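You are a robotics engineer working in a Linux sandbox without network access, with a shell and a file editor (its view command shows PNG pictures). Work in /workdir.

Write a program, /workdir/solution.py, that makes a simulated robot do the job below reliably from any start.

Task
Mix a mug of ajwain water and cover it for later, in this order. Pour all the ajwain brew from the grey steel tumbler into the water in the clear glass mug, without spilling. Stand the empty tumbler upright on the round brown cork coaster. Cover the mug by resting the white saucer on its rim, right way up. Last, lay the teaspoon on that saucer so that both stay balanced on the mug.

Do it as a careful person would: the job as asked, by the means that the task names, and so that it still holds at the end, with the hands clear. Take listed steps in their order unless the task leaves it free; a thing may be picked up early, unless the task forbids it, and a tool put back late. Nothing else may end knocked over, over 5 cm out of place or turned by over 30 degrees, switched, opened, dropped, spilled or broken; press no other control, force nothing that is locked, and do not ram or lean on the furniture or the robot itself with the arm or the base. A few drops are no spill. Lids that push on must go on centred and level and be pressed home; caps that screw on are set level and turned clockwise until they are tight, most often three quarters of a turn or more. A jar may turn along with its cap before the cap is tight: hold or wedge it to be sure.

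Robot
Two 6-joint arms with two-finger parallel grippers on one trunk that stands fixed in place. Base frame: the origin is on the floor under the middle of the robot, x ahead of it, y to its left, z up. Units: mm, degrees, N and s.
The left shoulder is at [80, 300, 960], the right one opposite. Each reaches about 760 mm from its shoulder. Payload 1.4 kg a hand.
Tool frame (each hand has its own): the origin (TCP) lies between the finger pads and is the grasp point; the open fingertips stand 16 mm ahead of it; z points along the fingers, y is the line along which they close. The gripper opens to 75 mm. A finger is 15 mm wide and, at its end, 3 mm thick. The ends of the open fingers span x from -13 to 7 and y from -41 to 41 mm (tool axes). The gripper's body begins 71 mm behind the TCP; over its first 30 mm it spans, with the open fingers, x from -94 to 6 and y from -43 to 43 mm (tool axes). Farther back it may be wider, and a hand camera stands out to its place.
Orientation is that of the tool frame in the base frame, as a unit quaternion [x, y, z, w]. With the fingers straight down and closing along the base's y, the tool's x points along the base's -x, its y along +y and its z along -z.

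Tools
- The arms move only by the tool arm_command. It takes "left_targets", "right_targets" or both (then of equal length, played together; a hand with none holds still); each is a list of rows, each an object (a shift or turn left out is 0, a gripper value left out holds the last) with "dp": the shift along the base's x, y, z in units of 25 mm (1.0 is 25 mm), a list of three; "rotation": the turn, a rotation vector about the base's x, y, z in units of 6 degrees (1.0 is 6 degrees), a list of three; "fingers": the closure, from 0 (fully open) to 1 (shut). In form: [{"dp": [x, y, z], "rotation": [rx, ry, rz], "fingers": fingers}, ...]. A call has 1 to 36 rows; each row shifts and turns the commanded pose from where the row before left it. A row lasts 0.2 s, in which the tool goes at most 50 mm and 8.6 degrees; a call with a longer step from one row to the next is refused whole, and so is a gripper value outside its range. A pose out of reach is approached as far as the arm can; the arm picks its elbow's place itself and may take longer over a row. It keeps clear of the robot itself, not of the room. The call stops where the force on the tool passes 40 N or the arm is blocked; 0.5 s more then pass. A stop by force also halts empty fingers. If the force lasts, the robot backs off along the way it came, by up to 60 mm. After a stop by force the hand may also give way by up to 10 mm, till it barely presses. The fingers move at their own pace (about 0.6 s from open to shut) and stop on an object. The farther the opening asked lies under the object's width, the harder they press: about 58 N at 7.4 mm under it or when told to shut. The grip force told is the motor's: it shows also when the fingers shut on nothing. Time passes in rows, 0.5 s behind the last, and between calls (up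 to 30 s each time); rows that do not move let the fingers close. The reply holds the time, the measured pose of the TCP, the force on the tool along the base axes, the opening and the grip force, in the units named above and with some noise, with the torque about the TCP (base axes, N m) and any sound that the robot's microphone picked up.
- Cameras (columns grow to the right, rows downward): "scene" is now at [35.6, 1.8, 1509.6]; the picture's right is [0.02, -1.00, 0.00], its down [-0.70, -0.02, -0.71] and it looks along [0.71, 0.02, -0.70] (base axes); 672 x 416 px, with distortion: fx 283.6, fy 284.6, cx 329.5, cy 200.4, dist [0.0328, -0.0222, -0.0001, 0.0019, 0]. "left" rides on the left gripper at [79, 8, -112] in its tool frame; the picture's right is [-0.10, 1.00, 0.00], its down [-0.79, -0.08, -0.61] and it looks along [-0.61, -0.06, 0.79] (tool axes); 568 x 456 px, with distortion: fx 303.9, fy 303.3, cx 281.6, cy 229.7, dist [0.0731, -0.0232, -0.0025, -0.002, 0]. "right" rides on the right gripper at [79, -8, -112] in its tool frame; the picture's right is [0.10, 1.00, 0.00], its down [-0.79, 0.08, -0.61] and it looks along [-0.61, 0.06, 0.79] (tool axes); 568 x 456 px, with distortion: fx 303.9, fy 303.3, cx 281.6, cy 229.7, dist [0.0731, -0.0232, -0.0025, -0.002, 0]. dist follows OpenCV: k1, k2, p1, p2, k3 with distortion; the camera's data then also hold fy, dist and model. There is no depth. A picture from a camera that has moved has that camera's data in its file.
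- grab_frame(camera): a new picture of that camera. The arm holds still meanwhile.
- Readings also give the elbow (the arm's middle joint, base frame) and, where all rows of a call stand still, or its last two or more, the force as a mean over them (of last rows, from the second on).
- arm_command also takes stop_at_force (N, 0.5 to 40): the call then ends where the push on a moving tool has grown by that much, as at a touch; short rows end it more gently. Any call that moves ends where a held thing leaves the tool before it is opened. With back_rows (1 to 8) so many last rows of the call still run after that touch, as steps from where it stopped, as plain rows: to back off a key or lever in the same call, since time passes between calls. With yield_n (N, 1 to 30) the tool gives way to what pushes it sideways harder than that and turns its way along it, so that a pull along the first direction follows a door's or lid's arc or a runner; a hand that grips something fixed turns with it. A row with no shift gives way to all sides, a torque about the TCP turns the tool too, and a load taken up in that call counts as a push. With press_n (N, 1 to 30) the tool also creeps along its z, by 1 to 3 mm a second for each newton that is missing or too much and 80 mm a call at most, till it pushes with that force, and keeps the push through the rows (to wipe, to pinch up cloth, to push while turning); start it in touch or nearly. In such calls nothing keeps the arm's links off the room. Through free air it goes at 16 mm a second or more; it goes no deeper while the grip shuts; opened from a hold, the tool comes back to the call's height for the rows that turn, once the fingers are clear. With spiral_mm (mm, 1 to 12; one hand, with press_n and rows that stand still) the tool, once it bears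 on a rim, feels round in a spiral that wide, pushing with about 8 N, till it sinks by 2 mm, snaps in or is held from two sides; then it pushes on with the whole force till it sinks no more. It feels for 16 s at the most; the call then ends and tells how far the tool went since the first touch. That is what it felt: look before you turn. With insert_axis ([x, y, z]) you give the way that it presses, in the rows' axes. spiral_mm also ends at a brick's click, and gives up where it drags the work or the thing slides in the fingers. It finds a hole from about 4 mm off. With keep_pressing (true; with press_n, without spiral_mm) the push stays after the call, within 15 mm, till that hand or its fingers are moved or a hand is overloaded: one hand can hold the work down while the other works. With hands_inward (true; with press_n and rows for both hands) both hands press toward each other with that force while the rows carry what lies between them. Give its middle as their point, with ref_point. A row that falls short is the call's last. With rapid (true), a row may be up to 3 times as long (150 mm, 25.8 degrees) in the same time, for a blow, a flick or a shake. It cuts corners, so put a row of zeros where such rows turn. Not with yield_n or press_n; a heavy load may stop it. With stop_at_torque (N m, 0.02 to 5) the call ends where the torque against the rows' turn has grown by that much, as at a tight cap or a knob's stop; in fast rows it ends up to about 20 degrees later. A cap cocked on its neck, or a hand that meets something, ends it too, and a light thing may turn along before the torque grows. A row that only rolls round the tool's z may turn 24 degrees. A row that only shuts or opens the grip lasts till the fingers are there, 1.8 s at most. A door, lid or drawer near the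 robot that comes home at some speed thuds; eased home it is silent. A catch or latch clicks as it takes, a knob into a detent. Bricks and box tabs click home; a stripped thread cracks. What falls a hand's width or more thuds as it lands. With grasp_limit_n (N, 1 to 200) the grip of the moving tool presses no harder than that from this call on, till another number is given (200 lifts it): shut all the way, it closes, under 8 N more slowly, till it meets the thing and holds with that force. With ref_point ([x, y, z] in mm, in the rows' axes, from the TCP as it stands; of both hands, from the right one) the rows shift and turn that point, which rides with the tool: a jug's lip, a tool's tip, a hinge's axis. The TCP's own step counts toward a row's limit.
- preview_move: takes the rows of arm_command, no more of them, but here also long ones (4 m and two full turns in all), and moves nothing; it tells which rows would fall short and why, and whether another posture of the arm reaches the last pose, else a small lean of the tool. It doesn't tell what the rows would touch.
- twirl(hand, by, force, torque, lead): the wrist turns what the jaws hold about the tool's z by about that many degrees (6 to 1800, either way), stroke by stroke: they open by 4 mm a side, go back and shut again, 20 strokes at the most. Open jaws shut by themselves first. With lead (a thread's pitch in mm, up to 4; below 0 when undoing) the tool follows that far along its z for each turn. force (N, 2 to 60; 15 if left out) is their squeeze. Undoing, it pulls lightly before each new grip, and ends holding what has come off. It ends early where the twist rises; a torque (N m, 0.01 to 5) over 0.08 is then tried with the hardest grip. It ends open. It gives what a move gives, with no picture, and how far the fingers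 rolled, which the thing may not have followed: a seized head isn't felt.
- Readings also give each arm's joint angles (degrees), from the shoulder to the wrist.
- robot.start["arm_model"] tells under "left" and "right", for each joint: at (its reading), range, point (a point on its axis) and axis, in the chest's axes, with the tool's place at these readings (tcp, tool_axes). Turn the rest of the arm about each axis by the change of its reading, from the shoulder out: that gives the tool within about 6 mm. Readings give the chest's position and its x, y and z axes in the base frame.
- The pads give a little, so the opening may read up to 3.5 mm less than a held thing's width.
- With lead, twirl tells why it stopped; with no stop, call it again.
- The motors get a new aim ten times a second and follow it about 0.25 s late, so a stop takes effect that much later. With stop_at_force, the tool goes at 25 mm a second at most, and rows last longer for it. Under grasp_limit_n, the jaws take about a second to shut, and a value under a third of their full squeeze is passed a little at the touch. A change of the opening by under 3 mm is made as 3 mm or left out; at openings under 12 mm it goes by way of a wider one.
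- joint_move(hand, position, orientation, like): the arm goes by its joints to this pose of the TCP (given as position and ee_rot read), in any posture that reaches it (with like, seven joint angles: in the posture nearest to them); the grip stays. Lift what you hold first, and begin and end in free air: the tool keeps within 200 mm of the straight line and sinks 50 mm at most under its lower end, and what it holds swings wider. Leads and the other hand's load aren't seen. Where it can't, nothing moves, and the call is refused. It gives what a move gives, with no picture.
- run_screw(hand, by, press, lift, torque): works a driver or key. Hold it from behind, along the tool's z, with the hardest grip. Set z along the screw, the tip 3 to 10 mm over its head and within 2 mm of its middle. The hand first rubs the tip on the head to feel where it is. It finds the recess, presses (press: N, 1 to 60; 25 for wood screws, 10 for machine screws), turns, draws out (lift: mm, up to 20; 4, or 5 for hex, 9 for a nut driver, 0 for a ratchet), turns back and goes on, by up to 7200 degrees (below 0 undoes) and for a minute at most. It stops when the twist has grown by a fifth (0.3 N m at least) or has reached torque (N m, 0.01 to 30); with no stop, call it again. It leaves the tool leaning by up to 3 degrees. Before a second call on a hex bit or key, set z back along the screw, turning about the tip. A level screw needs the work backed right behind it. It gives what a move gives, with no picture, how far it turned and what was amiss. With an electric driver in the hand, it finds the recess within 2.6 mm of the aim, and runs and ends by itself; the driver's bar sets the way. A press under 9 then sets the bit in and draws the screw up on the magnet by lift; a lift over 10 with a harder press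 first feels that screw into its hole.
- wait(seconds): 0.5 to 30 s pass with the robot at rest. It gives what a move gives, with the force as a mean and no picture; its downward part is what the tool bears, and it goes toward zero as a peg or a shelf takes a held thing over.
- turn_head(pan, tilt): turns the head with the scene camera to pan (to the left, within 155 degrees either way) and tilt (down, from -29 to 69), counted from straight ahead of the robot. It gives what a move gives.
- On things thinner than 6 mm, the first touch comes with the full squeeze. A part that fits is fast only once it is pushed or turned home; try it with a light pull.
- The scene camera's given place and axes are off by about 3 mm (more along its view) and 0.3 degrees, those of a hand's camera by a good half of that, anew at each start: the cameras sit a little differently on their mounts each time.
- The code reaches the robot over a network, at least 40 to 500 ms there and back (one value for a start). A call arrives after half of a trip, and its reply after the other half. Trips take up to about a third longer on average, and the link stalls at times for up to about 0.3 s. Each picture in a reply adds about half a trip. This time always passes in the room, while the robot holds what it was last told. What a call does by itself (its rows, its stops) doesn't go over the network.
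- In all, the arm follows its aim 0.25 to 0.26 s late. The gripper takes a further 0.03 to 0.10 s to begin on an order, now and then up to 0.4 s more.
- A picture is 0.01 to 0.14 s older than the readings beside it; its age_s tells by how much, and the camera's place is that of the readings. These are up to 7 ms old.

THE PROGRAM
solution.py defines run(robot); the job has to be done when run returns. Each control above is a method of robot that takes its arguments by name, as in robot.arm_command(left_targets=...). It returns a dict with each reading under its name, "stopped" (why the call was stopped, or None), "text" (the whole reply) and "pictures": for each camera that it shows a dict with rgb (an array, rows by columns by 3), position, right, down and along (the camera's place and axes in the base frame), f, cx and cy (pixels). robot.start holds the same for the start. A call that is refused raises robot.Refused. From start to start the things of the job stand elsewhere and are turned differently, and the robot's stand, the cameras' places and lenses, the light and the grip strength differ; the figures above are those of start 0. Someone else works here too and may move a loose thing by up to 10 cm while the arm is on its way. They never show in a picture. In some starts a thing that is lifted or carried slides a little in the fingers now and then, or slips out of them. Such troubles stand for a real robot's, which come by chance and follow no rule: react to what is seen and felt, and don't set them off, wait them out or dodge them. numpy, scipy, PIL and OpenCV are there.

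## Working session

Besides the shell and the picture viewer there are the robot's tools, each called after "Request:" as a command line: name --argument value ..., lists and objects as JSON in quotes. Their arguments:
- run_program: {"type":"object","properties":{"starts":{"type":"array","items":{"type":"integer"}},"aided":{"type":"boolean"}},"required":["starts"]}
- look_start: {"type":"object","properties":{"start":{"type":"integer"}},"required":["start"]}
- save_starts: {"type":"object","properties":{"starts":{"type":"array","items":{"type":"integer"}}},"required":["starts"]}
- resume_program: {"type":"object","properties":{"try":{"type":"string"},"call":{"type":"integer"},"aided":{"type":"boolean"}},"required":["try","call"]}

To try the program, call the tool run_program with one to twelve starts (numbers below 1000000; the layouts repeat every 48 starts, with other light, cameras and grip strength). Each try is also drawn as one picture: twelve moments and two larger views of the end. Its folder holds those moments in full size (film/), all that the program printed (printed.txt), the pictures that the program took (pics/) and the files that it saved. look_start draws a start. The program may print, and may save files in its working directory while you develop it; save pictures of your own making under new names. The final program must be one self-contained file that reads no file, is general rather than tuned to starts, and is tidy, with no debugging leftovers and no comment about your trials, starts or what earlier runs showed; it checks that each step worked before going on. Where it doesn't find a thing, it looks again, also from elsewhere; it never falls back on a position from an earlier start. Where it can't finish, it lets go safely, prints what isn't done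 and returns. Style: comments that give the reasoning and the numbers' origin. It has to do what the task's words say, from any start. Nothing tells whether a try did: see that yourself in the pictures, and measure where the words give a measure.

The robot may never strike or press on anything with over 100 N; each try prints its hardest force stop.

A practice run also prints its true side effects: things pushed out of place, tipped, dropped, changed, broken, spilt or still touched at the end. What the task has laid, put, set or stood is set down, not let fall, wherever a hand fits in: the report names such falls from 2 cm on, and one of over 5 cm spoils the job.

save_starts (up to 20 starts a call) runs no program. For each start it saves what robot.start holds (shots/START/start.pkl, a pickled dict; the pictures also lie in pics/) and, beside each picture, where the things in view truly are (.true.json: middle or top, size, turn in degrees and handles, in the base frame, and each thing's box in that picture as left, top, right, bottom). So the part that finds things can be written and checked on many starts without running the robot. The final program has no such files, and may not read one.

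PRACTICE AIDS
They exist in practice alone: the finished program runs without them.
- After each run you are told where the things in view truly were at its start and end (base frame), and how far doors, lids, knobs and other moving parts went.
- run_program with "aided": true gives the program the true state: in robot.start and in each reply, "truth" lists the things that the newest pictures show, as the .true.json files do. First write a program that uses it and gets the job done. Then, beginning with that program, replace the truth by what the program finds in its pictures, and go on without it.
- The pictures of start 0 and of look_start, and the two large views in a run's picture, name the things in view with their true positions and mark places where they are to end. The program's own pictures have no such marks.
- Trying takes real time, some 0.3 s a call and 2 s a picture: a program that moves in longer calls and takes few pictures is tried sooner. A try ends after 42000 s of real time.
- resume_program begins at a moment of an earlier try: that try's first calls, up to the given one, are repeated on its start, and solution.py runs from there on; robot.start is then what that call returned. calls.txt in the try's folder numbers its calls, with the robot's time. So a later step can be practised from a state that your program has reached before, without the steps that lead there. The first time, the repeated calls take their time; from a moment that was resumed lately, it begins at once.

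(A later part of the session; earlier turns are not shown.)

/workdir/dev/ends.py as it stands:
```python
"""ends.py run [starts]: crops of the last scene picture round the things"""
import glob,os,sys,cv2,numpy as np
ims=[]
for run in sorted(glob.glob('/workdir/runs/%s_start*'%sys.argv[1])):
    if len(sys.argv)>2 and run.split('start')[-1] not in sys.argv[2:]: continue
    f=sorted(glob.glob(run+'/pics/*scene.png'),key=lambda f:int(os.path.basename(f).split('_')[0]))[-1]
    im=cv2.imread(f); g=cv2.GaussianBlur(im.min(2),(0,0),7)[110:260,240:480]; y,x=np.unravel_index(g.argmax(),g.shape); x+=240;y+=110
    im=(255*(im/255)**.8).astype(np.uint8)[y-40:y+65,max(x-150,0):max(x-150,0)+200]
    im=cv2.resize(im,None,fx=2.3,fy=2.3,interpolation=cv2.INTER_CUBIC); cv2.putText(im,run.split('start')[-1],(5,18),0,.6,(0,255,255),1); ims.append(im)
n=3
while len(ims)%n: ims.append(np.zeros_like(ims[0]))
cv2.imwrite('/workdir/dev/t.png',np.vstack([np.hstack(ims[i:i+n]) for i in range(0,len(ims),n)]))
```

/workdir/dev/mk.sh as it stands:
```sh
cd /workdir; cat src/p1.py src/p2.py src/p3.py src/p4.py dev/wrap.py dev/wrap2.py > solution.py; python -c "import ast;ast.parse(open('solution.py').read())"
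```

View /workdir/dev/t.png

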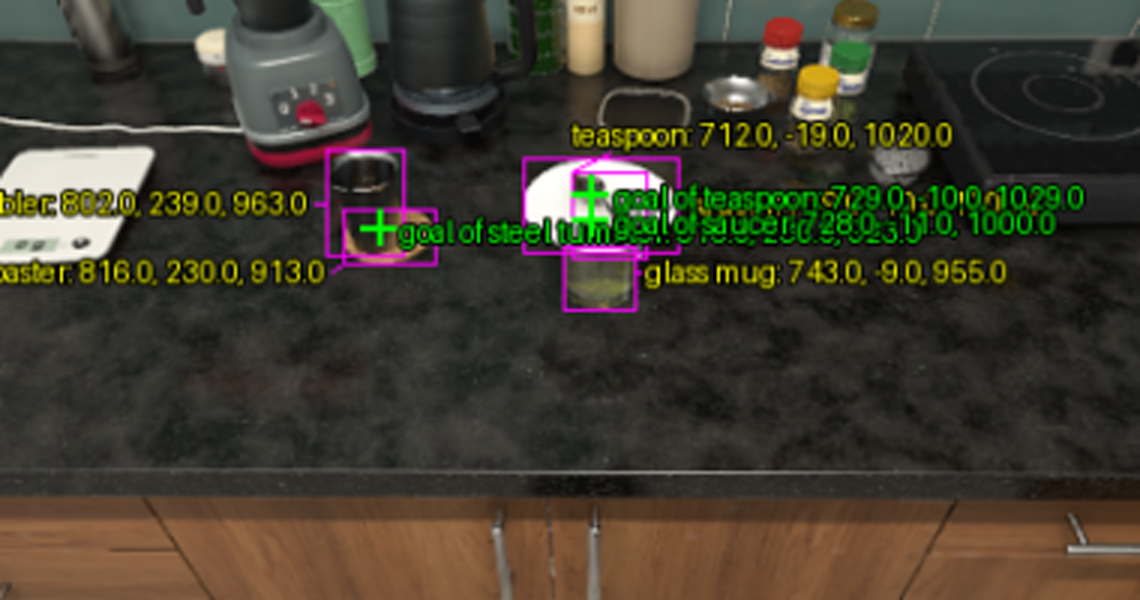

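Request:
run_program --starts '[414,424,418,430,409,410,411,412,413,415,416,417]'

```text
start 414: the program ran to its end; ended at 522 s after 182 calls; force stops 0; side effects: none; picture: runs/063_start414/film.png
truly, at the start (base frame, mm): steel tumbler middle [463.0, 68.0, 957.0], turned -178.0 degrees; glass mug middle [632.0, 90.0, 955.0], turned 54.0 degrees; coaster middle [761.0, 57.0, 913.0], turned -86.0 degrees; saucer middle [650.0, -198.0, 920.0], turned 116.0 degrees; rim of the glass mug top [623.0, 78.0, 1000.0], turned -138.0 degrees; teaspoon middle [438.0, -63.0, 918.0], turned -125.0 degrees; kitchen scale tare button middle [628.0, 459.0, 929.0], slid to -0.0 (shut 0.0, open 2.0)
truly, at the end (base frame, mm): steel tumbler middle [755.0, 63.0, 963.0], turned 177.0 degrees; glass mug middle [632.0, 90.0, 955.0], turned 54.0 degrees; coaster middle [761.0, 57.0, 913.0], turned -87.0 degrees; saucer middle [622.0, 78.0, 1008.0], turned 139.0 degrees; rim of the glass mug top [623.0, 78.0, 1000.0], turned -138.0 degrees; teaspoon middle [621.0, 80.0, 1023.0], turned -146.0 degrees; kitchen scale tare button middle [628.0, 459.0, 929.0], slid to -0.0 (shut 0.0, open 2.0)
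truly, parts that move: kitchen scale tare button slides from 0 (shut) to 2 (open) mm: -0 at the start, -0 to -0 on the way, -0 at the end; top drawer slides from 0 (shut) to 475 (open) mm: 0 at the start, 0 to 0 on the way, 0 at the end; grinder dial turns from 0 (shut) to 144 (open) degrees: 0 at the start, 0 to 0 on the way, 0 at the end; kettle switch turns from 0 (shut) to 14 (open) degrees: 0 at the start, 0 to 0 on the way, 0 at the end; kettle lid turns from 0 (shut) to 82 (open) degrees: -0 at the start, -0 to -0 on the way, -0 at the end; narrow unit drawer slides from 0 (shut) to 475 (open) mm: 0 at the start, 0 to 0 on the way, 0 at the end; left counter cupboard door turns from 0 (shut) to 108 (open) degrees: 0 at the start, 0 to 0 on the way, 0 at the end
Done.

start 424: the program ran to its end; ended at 860 s after 276 calls; force stops 0; side effects: none; picture: runs/063_start424/film.png
truly, at the start (base frame, mm): steel tumbler middle [460.0, 161.0, 957.0], turned 8.0 degrees; glass mug middle [592.0, 30.0, 955.0], turned 84.0 degrees; coaster middle [765.0, 27.0, 913.0], turned -138.0 degrees; saucer middle [644.0, -145.0, 920.0], turned -9.0 degrees; rim of the glass mug top [591.0, 15.0, 1000.0], turned -108.0 degrees; teaspoon middle [513.0, -48.0, 918.0], turned -95.0 degrees; right counter cupboard door middle [424.0, -259.0, 511.0], turned to 0.0 degrees (shut 0.0, open 108.0); kitchen scale tare button middle [678.0, 459.0, 929.0], slid to -0.0 (shut 0.0, open 2.0); left counter cupboard door middle [424.0, 139.0, 511.0], turned to 0.0 degrees (shut 0.0, open 108.0)
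truly, at the end (base frame, mm): steel tumbler middle [741.0, 36.0, 963.0], turned 49.0 degrees; glass mug middle [592.0, 30.0, 955.0], turned 84.0 degrees; coaster middle [765.0, 27.0, 913.0], turned -138.0 degrees; saucer middle [591.0, 15.0, 1008.0], turned 5.0 degrees; rim of the glass mug top [591.0, 15.0, 1000.0], turned -108.0 degrees; teaspoon middle [595.0, 11.0, 1022.0], turned 152.0 degrees
truly, parts that move: right counter cupboard door turns from 0 (shut) to 108 (open) degrees: 0 at the start, 0 to 0 on the way, 0 at the end; kitchen scale tare button slides from 0 (shut) to 2 (open) mm: -0 at the start, -0 to -0 on the way, -0 at the end; left counter cupboard door turns from 0 (shut) to 108 (open) degrees: 0 at the start, 0 to 0 on the way, 0 at the end; grinder dial turns from 0 (shut) to 144 (open) degrees: 0 at the start, 0 to 0 on the way, 0 at the end; kettle switch turns from 0 (shut) to 14 (open) degrees: 0 at the start, 0 to 0 on the way, 0 at the end; kettle lid turns from 0 (shut) to 82 (open) degrees: -0 at the start, -0 to -0 on the way, -0 at the end; top drawer slides from 0 (shut) to 475 (open) mm: 0 at the start, 0 to 0 on the way, 0 at the end; narrow unit drawer slides from 0 (shut) to 475 (open) mm: 0 at the start, 0 to 0 on the way, 0 at the end
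Trouble: the teaspoon slipped out of the fingers.
Trouble: the teaspoon slipped out of the fingers.
Done.

start 418: the program ran to its end; ended at 431 s after 173 calls; force stops 0; side effects: none; picture: runs/063_start418/film.png
truly, at the start (base frame, mm): steel tumbler middle [532.0, 161.0, 957.0], turned -94.0 degrees; glass mug middle [569.0, 43.0, 955.0], turned 114.0 degrees; coaster middle [788.0, 44.0, 913.0], turned 61.0 degrees; saucer middle [642.0, -187.0, 920.0], turned -113.0 degrees; rim of the glass mug top [575.0, 29.0, 1000.0], turned -78.0 degrees; teaspoon middle [426.0, -178.0, 918.0], turned 107.0 degrees; right counter cupboard door middle [424.0, -259.0, 511.0], turned to 0.0 degrees (shut 0.0, open 108.0); kitchen scale tare button middle [678.0, 459.0, 929.0], slid to -0.0 (shut 0.0, open 2.0); left counter cupboard door middle [424.0, 139.0, 511.0], turned to 0.0 degrees (shut 0.0, open 108.0)
truly, at the end (base frame, mm): steel tumbler middle [785.0, 43.0, 963.0], turned -84.0 degrees; glass mug middle [569.0, 43.0, 955.0], turned 113.0 degrees; coaster middle [789.0, 44.0, 913.0], turned 61.0 degrees; saucer middle [574.0, 29.0, 1008.0], turned -113.0 degrees; rim of the glass mug top [575.0, 29.0, 1000.0], turned -79.0 degrees; teaspoon middle [557.0, 21.0, 1021.0], turned 34.0 degrees
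truly, parts that move: right counter cupboard door turns from 0 (shut) to 108 (open) degrees: 0 at the start, 0 to 0 on the way, 0 at the end; kitchen scale tare button slides from 0 (shut) to 2 (open) mm: -0 at the start, -0 to -0 on the way, -0 at the end; left counter cupboard door turns from 0 (shut) to 108 (open) degrees: 0 at the start, 0 to 0 on the way, 0 at the end; grinder dial turns from 0 (shut) to 144 (open) degrees: 0 at the start, 0 to 0 on the way, 0 at the end; kettle switch turns from 0 (shut) to 14 (open) degrees: 0 at the start, 0 to 0 on the way, 0 at the end; kettle lid turns from 0 (shut) to 82 (open) degrees: -0 at the start, -0 to -0 on the way, -0 at the end; narrow unit drawer slides from 0 (shut) to 475 (open) mm: 0 at the start, 0 to 0 on the way, 0 at the end; top drawer slides from 0 (shut) to 475 (open) mm: 0 at the start, 0 to 0 on the way, 0 at the end
Done.

start 430: the program ran to its end; ended at 326 s after 141 calls; force stops 0; side effects: none; picture: runs/063_start430/film.png
truly, at the start (base frame, mm): steel tumbler middle [536.0, 89.0, 957.0], turned -52.0 degrees; glass mug middle [546.0, -144.0, 955.0], turned -67.0 degrees; coaster middle [724.0, -84.0, 913.0], turned 22.0 degrees; saucer middle [645.0, -369.0, 920.0], turned -135.0 degrees; rim of the glass mug top [540.0, -130.0, 1000.0], turned 101.0 degrees; teaspoon middle [389.0, -193.0, 918.0], turned -31.0 degrees; kitchen scale tare button middle [628.0, 309.0, 929.0], slid to -0.0 (shut 0.0, open 2.0); top drawer middle [572.0, 490.0, 779.0], slid to 0.0 (shut 0.0, open 475.0); kitchen scale middle [710.0, 370.0, 919.0], turned -86.0 degrees
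truly, at the end (base frame, mm): steel tumbler middle [722.0, -83.0, 963.0], turned -49.0 degrees; glass mug middle [546.0, -144.0, 955.0], turned -67.0 degrees; coaster middle [724.0, -84.0, 913.0], turned 22.0 degrees; saucer middle [538.0, -130.0, 1008.0], turned -110.0 degrees; rim of the glass mug top [540.0, -130.0, 1000.0], turned 101.0 degrees; teaspoon middle [517.0, -140.0, 1020.0], turned 19.0 degrees; top drawer middle [572.0, 490.0, 779.0], slid to 0.0 (shut 0.0, open 475.0)
truly, parts that move: kitchen scale tare button slides from 0 (shut) to 2 (open) mm: -0 at the start, -0 to -0 on the way, -0 at the end; top drawer slides from 0 (shut) to 475 (open) mm: 0 at the start, 0 to 0 on the way, 0 at the end; grinder dial turns from 0 (shut) to 144 (open) degrees: 0 at the start, 0 to 0 on the way, 0 at the end; kettle switch turns from 0 (shut) to 14 (open) degrees: 0 at the start, 0 to 0 on the way, 0 at the end; kettle lid turns from 0 (shut) to 82 (open) degrees: -0 at the start, -0 to -0 on the way, -0 at the end
Done.

start 409: the program ran to its end; ended at 425 s after 161 calls; force stops 0; side effects: none; picture: runs/063_start409/film.png
truly, at the start (base frame, mm): steel tumbler middle [463.0, -36.0, 957.0], turned -70.0 degrees; glass mug middle [544.0, -175.0, 955.0], turned -77.0 degrees; coaster middle [812.0, -112.0, 913.0], turned 7.0 degrees; saucer middle [719.0, -361.0, 920.0], turned 50.0 degrees; rim of the glass mug top [541.0, -160.0, 1000.0], turned 91.0 degrees; teaspoon middle [419.0, -203.0, 918.0], turned 92.0 degrees; top drawer middle [622.0, 440.0, 779.0], slid to 0.0 (shut 0.0, open 475.0); kitchen scale tare button middle [678.0, 259.0, 929.0], slid to -0.0 (shut 0.0, open 2.0); right counter cupboard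 door middle [424.0, -459.0, 511.0], turned to 0.0 degrees (shut 0.0, open 108.0); second drawer middle [622.0, 440.0, 635.0], slid to 0.0 (shut 0.0, open 475.0)
truly, at the end (base frame, mm): steel tumbler middle [802.0, -112.0, 963.0], turned -48.0 degrees; glass mug middle [544.0, -175.0, 955.0], turned -77.0 degrees; coaster middle [812.0, -112.0, 913.0], turned 7.0 degrees; saucer middle [543.0, -160.0, 1008.0], turned 62.0 degrees; rim of the glass mug top [541.0, -160.0, 1000.0], turned 91.0 degrees; teaspoon middle [535.0, -162.0, 1021.0], turned 16.0 degrees
truly, parts that move: top drawer slides from 0 (shut) to 475 (open) mm: 0 at the start, 0 to 0 on the way, 0 at the end; kitchen scale tare button slides from 0 (shut) to 2 (open) mm: -0 at the start, -0 to -0 on the way, -0 at the end; right counter cupboard door turns from 0 (shut) to 108 (open) degrees: 0 at the start, 0 to 0 on the way, 0 at the end; second drawer slides from 0 (shut) to 475 (open) mm: 0 at the start, 0 to 0 on the way, 0 at the end; grinder dial turns from 0 (shut) to 144 (open) degrees: 0 at the start, 0 to 0 on the way, 0 at the end; kettle switch turns from 0 (shut) to 14 (open) degrees: 0 at the start, 0 to 0 on the way, 0 at the end; kettle lid turns from 0 (shut) to 82 (open) degrees: -0 at the start, -0 to -0 on the way, -0 at the end; left counter cupboard door turns from 0 (shut) to 108 (open) degrees: 0 at the start, 0 to 0 on the way, 0 at the end
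Done.

start 410: the program ran to its end; ended at 338 s after 137 calls; force stops 0; side effects: none; picture: runs/063_start410/film.png
truly, at the start (base frame, mm): steel tumbler middle [458.0, 112.0, 957.0], turned 142.0 degrees; glass mug middle [624.0, -18.0, 955.0], turned -165.0 degrees; coaster middle [674.0, 171.0, 913.0], turned 143.0 degrees; saucer middle [626.0, -257.0, 920.0], turned -99.0 degrees; rim of the glass mug top [638.0, -14.0, 1000.0], turned 3.0 degrees; teaspoon middle [400.0, -116.0, 918.0], turned 102.0 degrees; kitchen scale tare button middle [628.0, 409.0, 929.0], slid to -0.0 (shut 0.0, open 2.0)
truly, at the end (base frame, mm): steel tumbler middle [674.0, 171.0, 963.0], turned 151.0 degrees; glass mug middle [624.0, -18.0, 955.0], turned -165.0 degrees; coaster middle [675.0, 171.0, 913.0], turned 143.0 degrees; saucer middle [637.0, -15.0, 1008.0], turned -79.0 degrees; rim of the glass mug top [638.0, -14.0, 1000.0], turned 3.0 degrees; teaspoon middle [632.0, -10.0, 1023.0], turned 153.0 degrees; kitchen scale tare button middle [628.0, 409.0, 929.0], slid to -0.0 (shut 0.0, open 2.0)
truly, parts that move: kitchen scale tare button slides from 0 (shut) to 2 (open) mm: -0 at the start, -0 to -0 on the way, -0 at the end; grinder dial turns from 0 (shut) to 144 (open) degrees: 0 at the start, 0 to 0 on the way, 0 at the end; kettle switch turns from 0 (shut) to 14 (open) degrees: 0 at the start, 0 to 0 on the way, 0 at the end; kettle lid turns from 0 (shut) to 82 (open) degrees: -0 at the start, -0 to -0 on the way, -0 at the end; left counter cupboard door turns from 0 (shut) to 108 (open) degrees: 0 at the start, 0 to 0 on the way, 0 at the end; narrow unit drawer slides from 0 (shut) to 475 (open) mm: 0 at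 the start, 0 to 0 on the way, 0 at the end; top drawer slides from 0 (shut) to 475 (open) mm: 0 at the start, 0 to 0 on the way, 0 at the end
Done.

start 411: the program ran to its end; ended at 346 s after 154 calls; force stops 0; side effects: none; picture: runs/063_start411/film.png
truly, at the start (base frame, mm): steel tumbler middle [520.0, 136.0, 957.0], turned -3.0 degrees; glass mug middle [588.0, -24.0, 955.0], turned 159.0 degrees; coaster middle [658.0, 184.0, 913.0], turned -36.0 degrees; saucer middle [620.0, -297.0, 920.0], turned 29.0 degrees; rim of the glass mug top [602.0, -29.0, 1000.0], turned -33.0 degrees; teaspoon middle [438.0, -67.0, 918.0], turned 47.0 degrees; kitchen scale tare button middle [628.0, 409.0, 929.0], slid to -0.0 (shut 0.0, open 2.0); top drawer middle [572.0, 590.0, 779.0], slid to 0.0 (shut 0.0, open 475.0); kitchen scale middle [710.0, 470.0, 919.0], turned -86.0 degrees
truly, at the end (base frame, mm): steel tumbler middle [659.0, 182.0, 963.0], turned 6.0 degrees; glass mug middle [588.0, -24.0, 955.0], turned 159.0 degrees; coaster middle [658.0, 184.0, 913.0], turned -36.0 degrees; saucer middle [600.0, -29.0, 1008.0], turned 50.0 degrees; rim of the glass mug top [602.0, -29.0, 1000.0], turned -33.0 degrees; teaspoon middle [585.0, -35.0, 1021.0], turned 28.0 degrees; kitchen scale tare button middle [628.0, 409.0, 929.0], slid to -0.0 (shut 0.0, open 2.0)
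truly, parts that move: kitchen scale tare button slides from 0 (shut) to 2 (open) mm: -0 at the start, -0 to -0 on the way, -0 at the end; top drawer slides from 0 (shut) to 475 (open) mm: 0 at the start, 0 to 0 on the way, 0 at the end; grinder dial turns from 0 (shut) to 144 (open) degrees: 0 at the start, 0 to 0 on the way, 0 at the end; kettle switch turns from 0 (shut) to 14 (open) degrees: 0 at the start, 0 to 0 on the way, 0 at the end; kettle lid turns from 0 (shut) to 82 (open) degrees: -0 at the start, -0 to -0 on the way, -0 at the end; narrow unit drawer slides from 0 (shut) to 475 (open) mm: 0 at the start, 0 to 0 on the way, 0 at the end; left counter cupboard door turns from 0 (shut) to 108 (open) degrees: 0 at the start, 0 to 0 on the way, 0 at the end
Done.

start 412: the program ran to its end; ended at 452 s after 197 calls; force stops 0; side effects: none; picture: runs/063_start412/film.png
truly, at the start (base frame, mm): steel tumbler middle [491.0, 282.0, 957.0], turned 1.0 degrees; glass mug middle [608.0, -33.0, 955.0], turned -29.0 degrees; coaster middle [745.0, 208.0, 913.0], turned -162.0 degrees; saucer middle [521.0, -232.0, 920.0], turned -114.0 degrees; rim of the glass mug top [595.0, -26.0, 1000.0], turned 139.0 degrees; teaspoon middle [492.0, 20.0, 918.0], turned -109.0 degrees; right counter cupboard door middle [424.0, -259.0, 511.0], turned to 0.0 degrees (shut 0.0, open 108.0); left counter cupboard door middle [424.0, 139.0, 511.0], turned to 0.0 degrees (shut 0.0, open 108.0)
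truly, at the end (base frame, mm): steel tumbler middle [745.0, 210.0, 963.0], turned 0.0 degrees; glass mug middle [608.0, -34.0, 955.0], turned -29.0 degrees; coaster middle [745.0, 208.0, 913.0], turned -162.0 degrees; saucer middle [595.0, -26.0, 1008.0], turned -95.0 degrees; rim of the glass mug top [595.0, -26.0, 1000.0], turned 139.0 degrees; teaspoon middle [597.0, -26.0, 1023.0], turned -150.0 degrees
truly, parts that move: right counter cupboard door turns from 0 (shut) to 108 (open) degrees: 0 at the start, 0 to 0 on the way, 0 at the end; left counter cupboard door turns from 0 (shut) to 108 (open) degrees: 0 at the start, 0 to 0 on the way, 0 at the end; kitchen scale tare button slides from 0 (shut) to 2 (open) mm: -0 at the start, -0 to -0 on the way, -0 at the end; grinder dial turns from 0 (shut) to 144 (open) degrees: 0 at the start, 0 to 0 on the way, 0 at the end; kettle switch turns from 0 (shut) to 14 (open) degrees: 0 at the start, 0 to 0 on the way, 0 at the end; kettle lid turns from 0 (shut) to 82 (open) degrees: -0 at the start, -0 to -0 on the way, -0 at the end; top drawer slides from 0 (shut) to 475 (open) mm: 0 at the start, 0 to 0 on the way, 0 at the end; second drawer slides from 0 (shut) to 475 (open) mm: 0 at the start, 0 to 0 on the way, 0 at the end
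Trouble: the teaspoon slipped out of the fingers.
Done.

start 413: the program ran to its end; ended at 368 s after 139 calls; force stops 0; side effects: something was spilt; picture: runs/063_start413/film.png
truly, at the start (base frame, mm): steel tumbler middle [459.0, 232.0, 957.0], turned -39.0 degrees; glass mug middle [531.0, -87.0, 955.0], turned -106.0 degrees; coaster middle [650.0, 59.0, 913.0], turned -169.0 degrees; saucer middle [613.0, -296.0, 920.0], turned 64.0 degrees; rim of the glass mug top [535.0, -73.0, 1000.0], turned 62.0 degrees; teaspoon middle [372.0, -217.0, 918.0], turned -100.0 degrees; kitchen scale tare button middle [628.0, 409.0, 929.0], slid to -0.0 (shut 0.0, open 2.0)
truly, at the end (base frame, mm): steel tumbler middle [654.0, 59.0, 963.0], turned -74.0 degrees; glass mug middle [531.0, -87.0, 955.0], turned -106.0 degrees; coaster middle [650.0, 59.0, 913.0], turned -169.0 degrees; saucer middle [534.0, -74.0, 1008.0], turned 83.0 degrees; rim of the glass mug top [535.0, -73.0, 1000.0], turned 62.0 degrees; teaspoon middle [533.0, -74.0, 1023.0], turned -152.0 degrees
truly, parts that move: kitchen scale tare button slides from 0 (shut) to 2 (open) mm: -0 at the start, -0 to -0 on the way, -0 at the end; grinder dial turns from 0 (shut) to 144 (open) degrees: 0 at the start, 0 to 0 on the way, 0 at the end; kettle switch turns from 0 (shut) to 14 (open) degrees: 0 at the start, 0 to 0 on the way, 0 at the end; kettle lid turns from 0 (shut) to 82 (open) degrees: -0 at the start, -0 to -0 on the way, -0 at the end; top drawer slides from 0 (shut) to 475 (open) mm: 0 at the start, 0 to 0 on the way, 0 at the end; narrow unit drawer slides from 0 (shut) to 475 (open) mm: 0 at the start, 0 to 0 on the way, 0 at the end; right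 counter cupboard door turns from 0 (shut) to 108 (open) degrees: 0 at the start, 0 to 0 on the way, 0 at the end
Done.

start 415: the program ran to its end; ended at 507 s after 193 calls; force stops 0; side effects: none; picture: runs/063_start415/film.png
truly, at the start (base frame, mm): steel tumbler middle [492.0, 38.0, 957.0], turned -43.0 degrees; glass mug middle [681.0, -162.0, 955.0], turned 11.0 degrees; coaster middle [690.0, 132.0, 913.0], turned -161.0 degrees; saucer middle [505.0, -378.0, 920.0], turned 70.0 degrees; rim of the glass mug top [666.0, -165.0, 1000.0], turned 179.0 degrees; teaspoon middle [373.0, -126.0, 918.0], turned -93.0 degrees; kitchen scale tare button middle [628.0, 309.0, 929.0], slid to -0.0 (shut 0.0, open 2.0); top drawer middle [572.0, 490.0, 779.0], slid to 0.0 (shut 0.0, open 475.0); kitchen scale middle [710.0, 370.0, 919.0], turned -86.0 degrees
truly, at the end (base frame, mm): steel tumbler middle [693.0, 132.0, 963.0], turned 96.0 degrees; glass mug middle [681.0, -162.0, 955.0], turned 11.0 degrees; coaster middle [690.0, 132.0, 913.0], turned -161.0 degrees; saucer middle [665.0, -165.0, 1008.0], turned 91.0 degrees; rim of the glass mug top [666.0, -165.0, 1000.0], turned 179.0 degrees; teaspoon middle [674.0, -164.0, 1021.0], turned -168.0 degrees; top drawer middle [572.0, 490.0, 779.0], slid to 0.0 (shut 0.0, open 475.0)
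truly, parts that move: kitchen scale tare button slides from 0 (shut) to 2 (open) mm: -0 at the start, -0 to -0 on the way, -0 at the end; top drawer slides from 0 (shut) to 475 (open) mm: 0 at the start, 0 to 0 on the way, 0 at the end; grinder dial turns from 0 (shut) to 144 (open) degrees: 0 at the start, 0 to 0 on the way, 0 at the end; kettle switch turns from 0 (shut) to 14 (open) degrees: 0 at the start, 0 to 0 on the way, 0 at the end; kettle lid turns from 0 (shut) to 82 (open) degrees: -0 at the start, -0 to -0 on the way, -0 at the end; left counter cupboard door turns from 0 (shut) to 108 (open) degrees: 0 at the start, 0 to 0 on the way, 0 at the end; timer dial turns from 0 (shut) to 355 (open) degrees: 0 at the start, 0 to 0 on the way, 0 at the end; second drawer slides from 0 (shut) to 475 (open) mm: 0 at the start, 0 to 0 on the way, 0 at the end
Done.

start 416: the program ran to its end; ended at 426 s after 176 calls; force stops 0; side effects: none; picture: runs/063_start416/film.png
truly, at the start (base frame, mm): steel tumbler middle [464.0, 48.0, 957.0], turned -141.0 degrees; glass mug middle [667.0, -35.0, 955.0], turned -115.0 degrees; coaster middle [708.0, 126.0, 913.0], turned -146.0 degrees; saucer middle [685.0, -287.0, 920.0], turned -159.0 degrees; rim of the glass mug top [673.0, -21.0, 1000.0], turned 53.0 degrees; teaspoon middle [482.0, -216.0, 918.0], turned 108.0 degrees; kitchen scale tare button middle [678.0, 409.0, 929.0], slid to -0.0 (shut 0.0, open 2.0); right counter cupboard door middle [424.0, -309.0, 511.0], turned to 0.0 degrees (shut 0.0, open 108.0); top drawer middle [622.0, 590.0, 779.0], slid to 0.0 (shut 0.0, open 475.0); left counter cupboard door middle [424.0, 89.0, 511.0], turned to 0.0 degrees (shut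 0.0, open 108.0)
truly, at the end (base frame, mm): steel tumbler middle [709.0, 126.0, 963.0], turned -126.0 degrees; glass mug middle [667.0, -34.0, 955.0], turned -116.0 degrees; coaster middle [708.0, 126.0, 913.0], turned -146.0 degrees; saucer middle [674.0, -21.0, 1008.0], turned -139.0 degrees; rim of the glass mug top [673.0, -21.0, 1000.0], turned 52.0 degrees; teaspoon middle [675.0, -21.0, 1022.0], turned -156.0 degrees
truly, parts that move: kitchen scale tare button slides from 0 (shut) to 2 (open) mm: -0 at the start, -0 to -0 on the way, -0 at the end; right counter cupboard door turns from 0 (shut) to 108 (open) degrees: 0 at the start, 0 to 0 on the way, 0 at the end; top drawer slides from 0 (shut) to 475 (open) mm: 0 at the start, 0 to 0 on the way, 0 at the end; left counter cupboard door turns from 0 (shut) to 108 (open) degrees: 0 at the start, 0 to 0 on the way, 0 at the end; grinder dial turns from 0 (shut) to 144 (open) degrees: 0 at the start, 0 to 0 on the way, 0 at the end; kettle switch turns from 0 (shut) to 14 (open) degrees: 0 at the start, 0 to 0 on the way, 0 at the end; kettle lid turns from 0 (shut) to 82 (open) degrees: -0 at the start, -0 to -0 on the way, -0 at the end; second drawer slides from 0 (shut) to 475 (open) mm: 0 at the start, 0 to 0 on the way, 0 at the end
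Done.

start 417: the program ran to its end; ended at 389 s after 155 calls; force stops 0; side effects: none; picture: runs/063_start417/film.png
truly, at the start (base frame, mm): steel tumbler middle [484.0, 166.0, 957.0], turned -107.0 degrees; glass mug middle [698.0, 40.0, 955.0], turned -153.0 degrees; coaster middle [651.0, 245.0, 913.0], turned -115.0 degrees; saucer middle [642.0, -231.0, 920.0], turned -161.0 degrees; rim of the glass mug top [711.0, 47.0, 1000.0], turned 15.0 degrees; teaspoon middle [447.0, -145.0, 918.0], turned 84.0 degrees; narrow unit drawer middle [574.0, -610.0, 781.0], slid to 0.0 (shut 0.0, open 475.0)
truly, at the end (base frame, mm): steel tumbler middle [651.0, 244.0, 963.0], turned -95.0 degrees; glass mug middle [698.0, 40.0, 955.0], turned -153.0 degrees; coaster middle [651.0, 245.0, 913.0], turned -115.0 degrees; saucer middle [713.0, 48.0, 1008.0], turned -145.0 degrees; rim of the glass mug top [711.0, 47.0, 1000.0], turned 15.0 degrees; teaspoon middle [709.0, 48.0, 1023.0], turned 160.0 degrees; kitchen scale tare button middle [628.0, 509.0, 929.0], slid to -0.0 (shut 0.0, open 2.0)
truly, parts that move: narrow unit drawer slides from 0 (shut) to 475 (open) mm: 0 at the start, 0 to 0 on the way, 0 at the end; kitchen scale tare button slides from 0 (shut) to 2 (open) mm: -0 at the start, -0 to -0 on the way, -0 at the end; grinder dial turns from 0 (shut) to 144 (open) degrees: 0 at the start, 0 to 0 on the way, 0 at the end; kettle switch turns from 0 (shut) to 14 (open) degrees: 0 at the start, 0 to 0 on the way, 0 at the end; kettle lid turns from 0 (shut) to 82 (open) degrees: -0 at the start, -0 to -0 on the way, -0 at the end; top drawer slides from 0 (shut) to 475 (open) mm: 0 at the start, 0 to 0 on the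 way, 0 at the end; induction plate heat dial turns from 210 (shut) to 0 (open) degrees: 210 at the start, 210 to 210 on the way, 210 at the end; right counter cupboard door turns from 0 (shut) to 108 (open) degrees: 0 at the start, 0 to 0 on the way, 0 at the end
Done.
```

```bash
cd /workdir; cmp solution.py final_v19.py && echo "solution = v19"; cd dev; python ends.py 063; cp t.png t2.png; cd ../runs/063_start413; ls pics | grep png | tr '\n' ' '; sed -n 38,100p calls.txt | tr '\n' ';'; python - <<'E'
import cv2, numpy as np, glob, os
fs=sorted(glob.glob('pics/*.png'))
fs=[f for f in fs if 44<=int(os.path.basename(f)[:3])<=110][:20]
ims=[]
for f in fs:
    im=cv2.imread(f); n=os.path.basename(f)[:-4]
    if 'scene' in n: im=im[100:290,200:437]
    else: im=im[::-1,::-1]
    im=cv2.resize(im,(355,285))
    im=np.clip((im/255.)**0.7*255,0,255).astype(np.uint8)
    cv2.putText(im,n,(3,15),0,0.5,(0,255,255),1)
    ims.append(im)
while len(ims)%4: ims.append(0*ims[0])
cv2.imwrite('/workdir/dev/t.png',np.vstack([np.hstack(ims[i:i+4]) for i in range(0,len(ims),4)]))
E
```

```text
solution = v19
000_left.png 000_right.png 000_scene.png 006_scene.png 011_left.png 013_left.png 016_left.png 018_left.png 021_scene.png 024_right.png 026_right.png 029_right.png 031_right.png 032_scene.png 035_scene.png 036_scene.png 037_scene.png 041_scene.png 042_left.png 044_scene.png 045_left.png 051_left.png 054_left.png 056_left.png 057_scene.png 058_left.png 060_left.png 063_left.png 064_left.png 067_left.png 071_left.png 074_left.png 082_left.png 083_left.png 087_left.png 088_scene.png 089_left.png 102_scene.png 103_scene.png 106_scene.png 107_right.png 110_scene.png 111_right.png 115_right.png 118_right.png 119_scene.png 120_right.png 130_scene.png 131_scene.png 134_scene.png 135_right.png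 137_scene.png 138_right.png 144_right.png 147_right.png 148_scene.png 149_right.png 159_scene.png 160_scene.png 161_scene.png 162_scene.png 163_scene.png 164_scene.png 38 96.6 s arm_command;39 98.7 s arm_command;40 101.3 s arm_command;41 101.5 s grab_frame;42 108.5 s arm_command;43 108.8 s grab_frame;44 113.9 s arm_command;45 114.2 s grab_frame;46 114.7 s grab_frame;47 115.2 s grab_frame;48 117.0 s arm_command;49 117.3 s grab_frame;50 125.0 s arm_command;51 125.3 s grab_frame;52 125.8 s grab_frame;53 134.0 s arm_command;54 134.2 s grab_frame;55 142.1 s arm_command;56 147.3 s arm_command;57 147.5 s grab_frame;58 154.9 s arm_command;59 155.2 s grab_frame;60 160.3 s arm_command;61 164.1 s wait;62 170.3 s arm_command;63 176.5 s arm_command;64 182.7 s arm_command;65 182.9 s grab_frame;66 185.8 s grab_frame;67 220.2 s arm_command;68 220.4 s grab_frame;69 220.9 s grab_frame;70 221.5 s grab_frame;71 228.4 s arm_command;72 232.0 s arm_command;73 234.2 s arm_command;74 236.3 s arm_command;75 237.7 s arm_command;76 238.9 s arm_command;77 241.5 s arm_command;78 244.3 s arm_command;79 249.2 s arm_command;80 254.0 s arm_command;81 254.2 s grab_frame;82 255.5 s grab_frame;83 257.4 s arm_command;84 263.3 s arm_command;85 263.6 s grab_frame;86 264.1 s grab_frame;87 269.2 s arm_command;88 273.8 s arm_command;89 274.0 s grab_frame;90 274.5 s grab_frame;91 277.7 s arm_command;92 279.1 s arm_command;93 281.7 s arm_command;94 281.9 s grab_frame;95 288.6 s arm_command;96 288.9 s grab_frame;97 289.4 s grab_frame;98 289.8 s grab_frame;99 291.4 s arm_command;100 293.6 s arm_command;
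```

View /workdir/dev/t2.png

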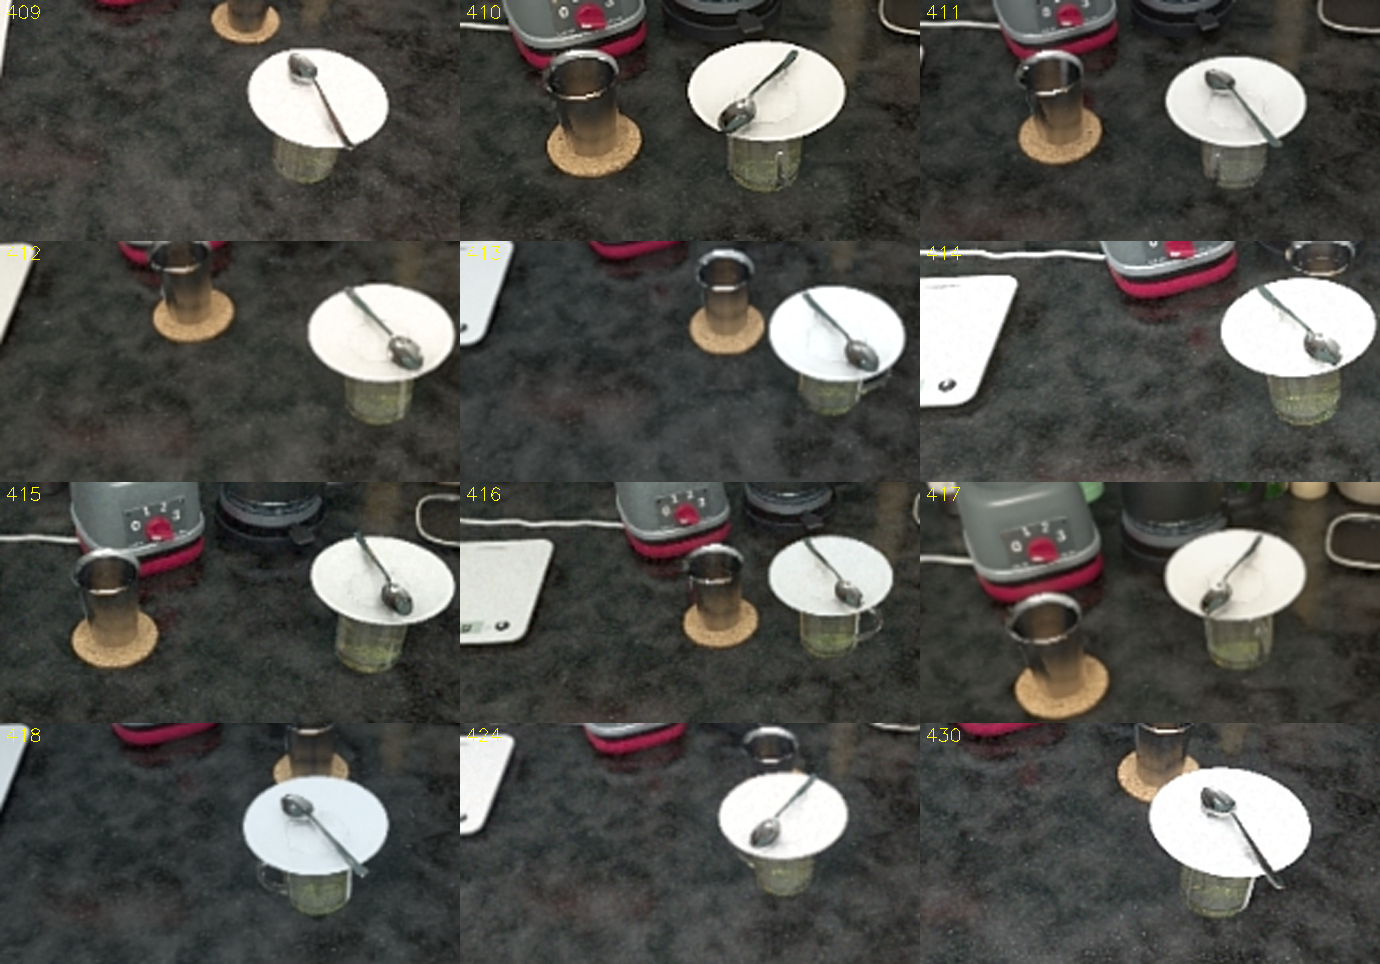

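View /workdir/dev/t.png

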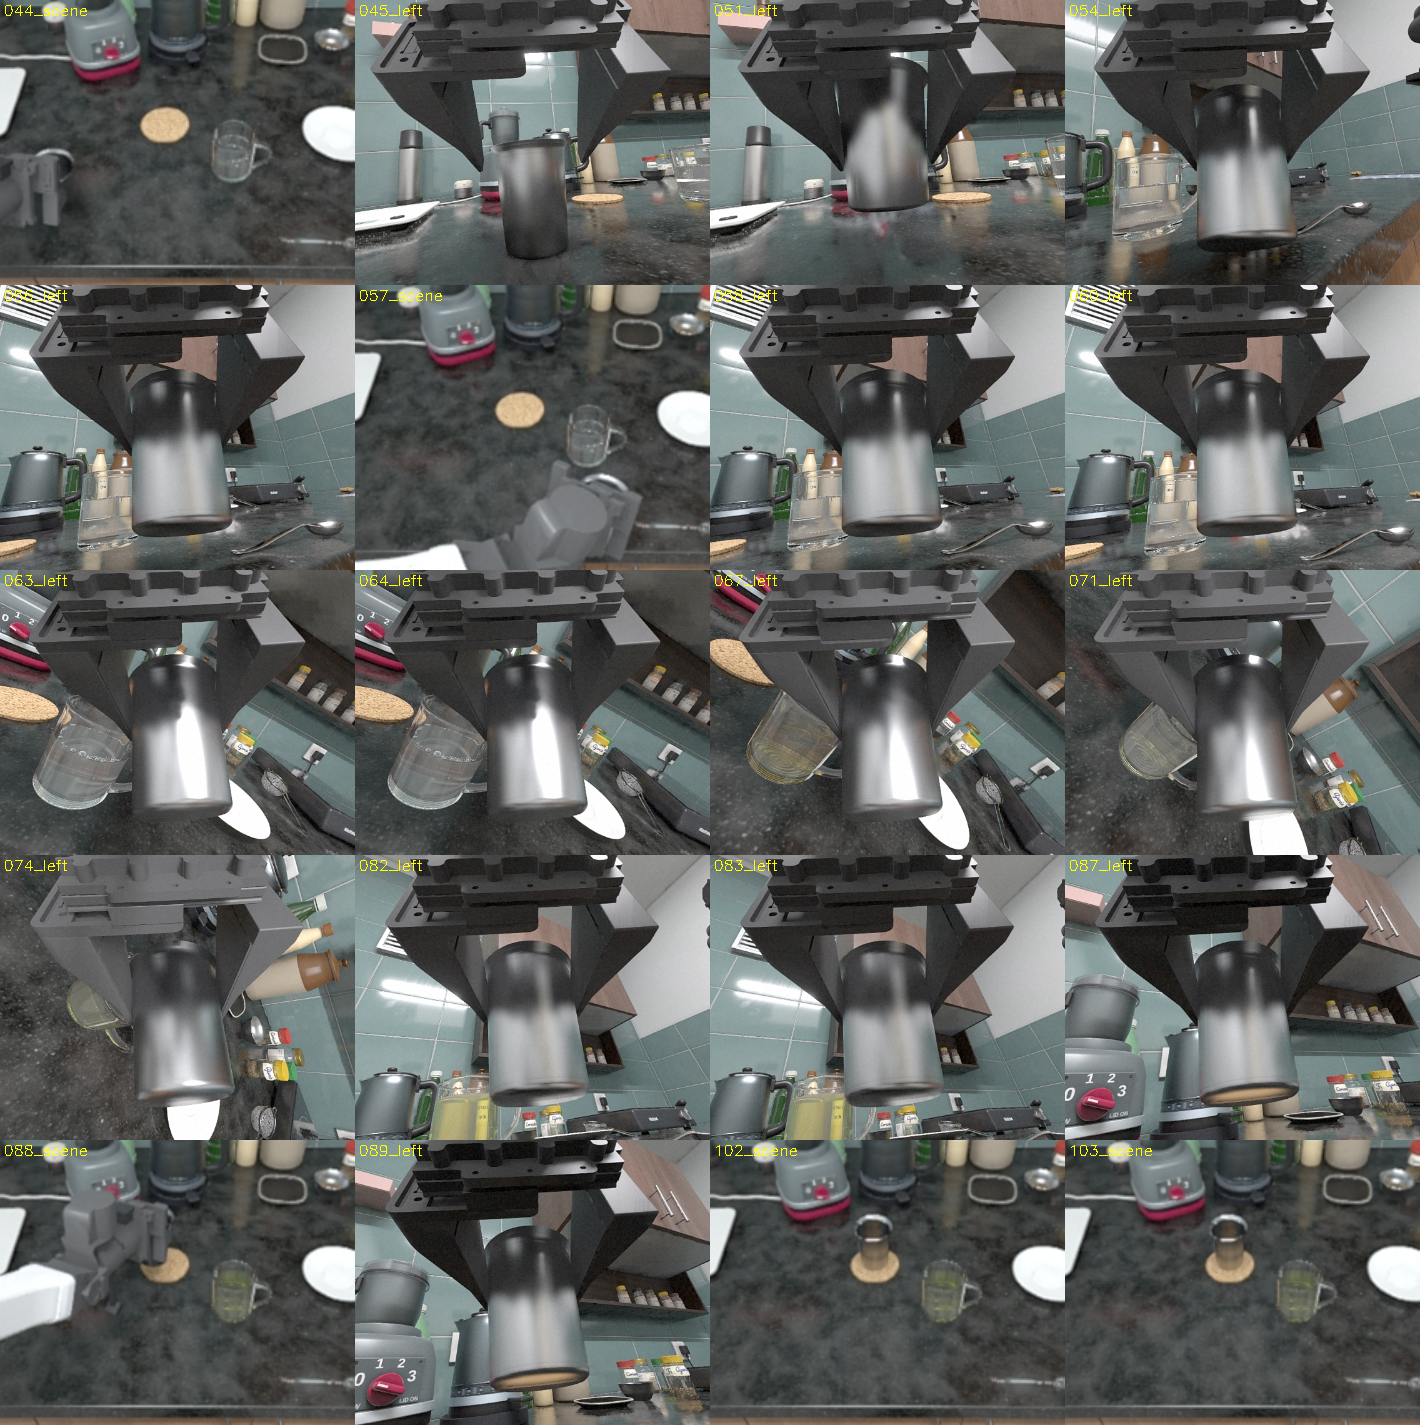

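```bash
cd /workdir; sh dev/mk.sh
```

```text
(no output)
```

Request:
run_program --starts '[413]'

```text
start 413: the program ran to its end; ended at 424 s after 166 calls; force stops 0; side effects: none; picture: runs/064_start413/film.png
truly, at the start (base frame, mm): steel tumbler middle [459.0, 232.0, 957.0], turned -39.0 degrees; glass mug middle [531.0, -87.0, 955.0], turned -106.0 degrees; coaster middle [650.0, 59.0, 913.0], turned -169.0 degrees; saucer middle [613.0, -296.0, 920.0], turned 64.0 degrees; rim of the glass mug top [535.0, -73.0, 1000.0], turned 62.0 degrees; teaspoon middle [372.0, -217.0, 918.0], turned -100.0 degrees; kitchen scale tare button middle [628.0, 409.0, 929.0], slid to -0.0 (shut 0.0, open 2.0)
truly, at the end (base frame, mm): steel tumbler middle [647.0, 60.0, 963.0], turned -45.0 degrees; glass mug middle [531.0, -87.0, 955.0], turned -106.0 degrees; coaster middle [650.0, 59.0, 913.0], turned -169.0 degrees; saucer middle [533.0, -73.0, 1008.0], turned 80.0 degrees; rim of the glass mug top [535.0, -73.0, 1000.0], turned 62.0 degrees; teaspoon middle [536.0, -70.0, 1022.0], turned -154.0 degrees
truly, parts that move: kitchen scale tare button slides from 0 (shut) to 2 (open) mm: -0 at the start, -0 to -0 on the way, -0 at the end; grinder dial turns from 0 (shut) to 144 (open) degrees: 0 at the start, 0 to 0 on the way, 0 at the end; kettle switch turns from 0 (shut) to 14 (open) degrees: 0 at the start, 0 to 0 on the way, 0 at the end; kettle lid turns from 0 (shut) to 82 (open) degrees: -0 at the start, -0 to -0 on the way, -0 at the end; top drawer slides from 0 (shut) to 475 (open) mm: 0 at the start, 0 to 0 on the way, 0 at the end; second drawer slides from 0 (shut) to 475 (open) mm: 0 at the start,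 0 to 0 on the way, 0 at the end; narrow unit drawer slides from 0 (shut) to 475 (open) mm: 0 at the start, 0 to 0 on the way, 0 at the end; right counter cupboard door turns from 0 (shut) to 108 (open) degrees: 0 at the start, 0 to 0 on the way, 0 at the end
Done.
```

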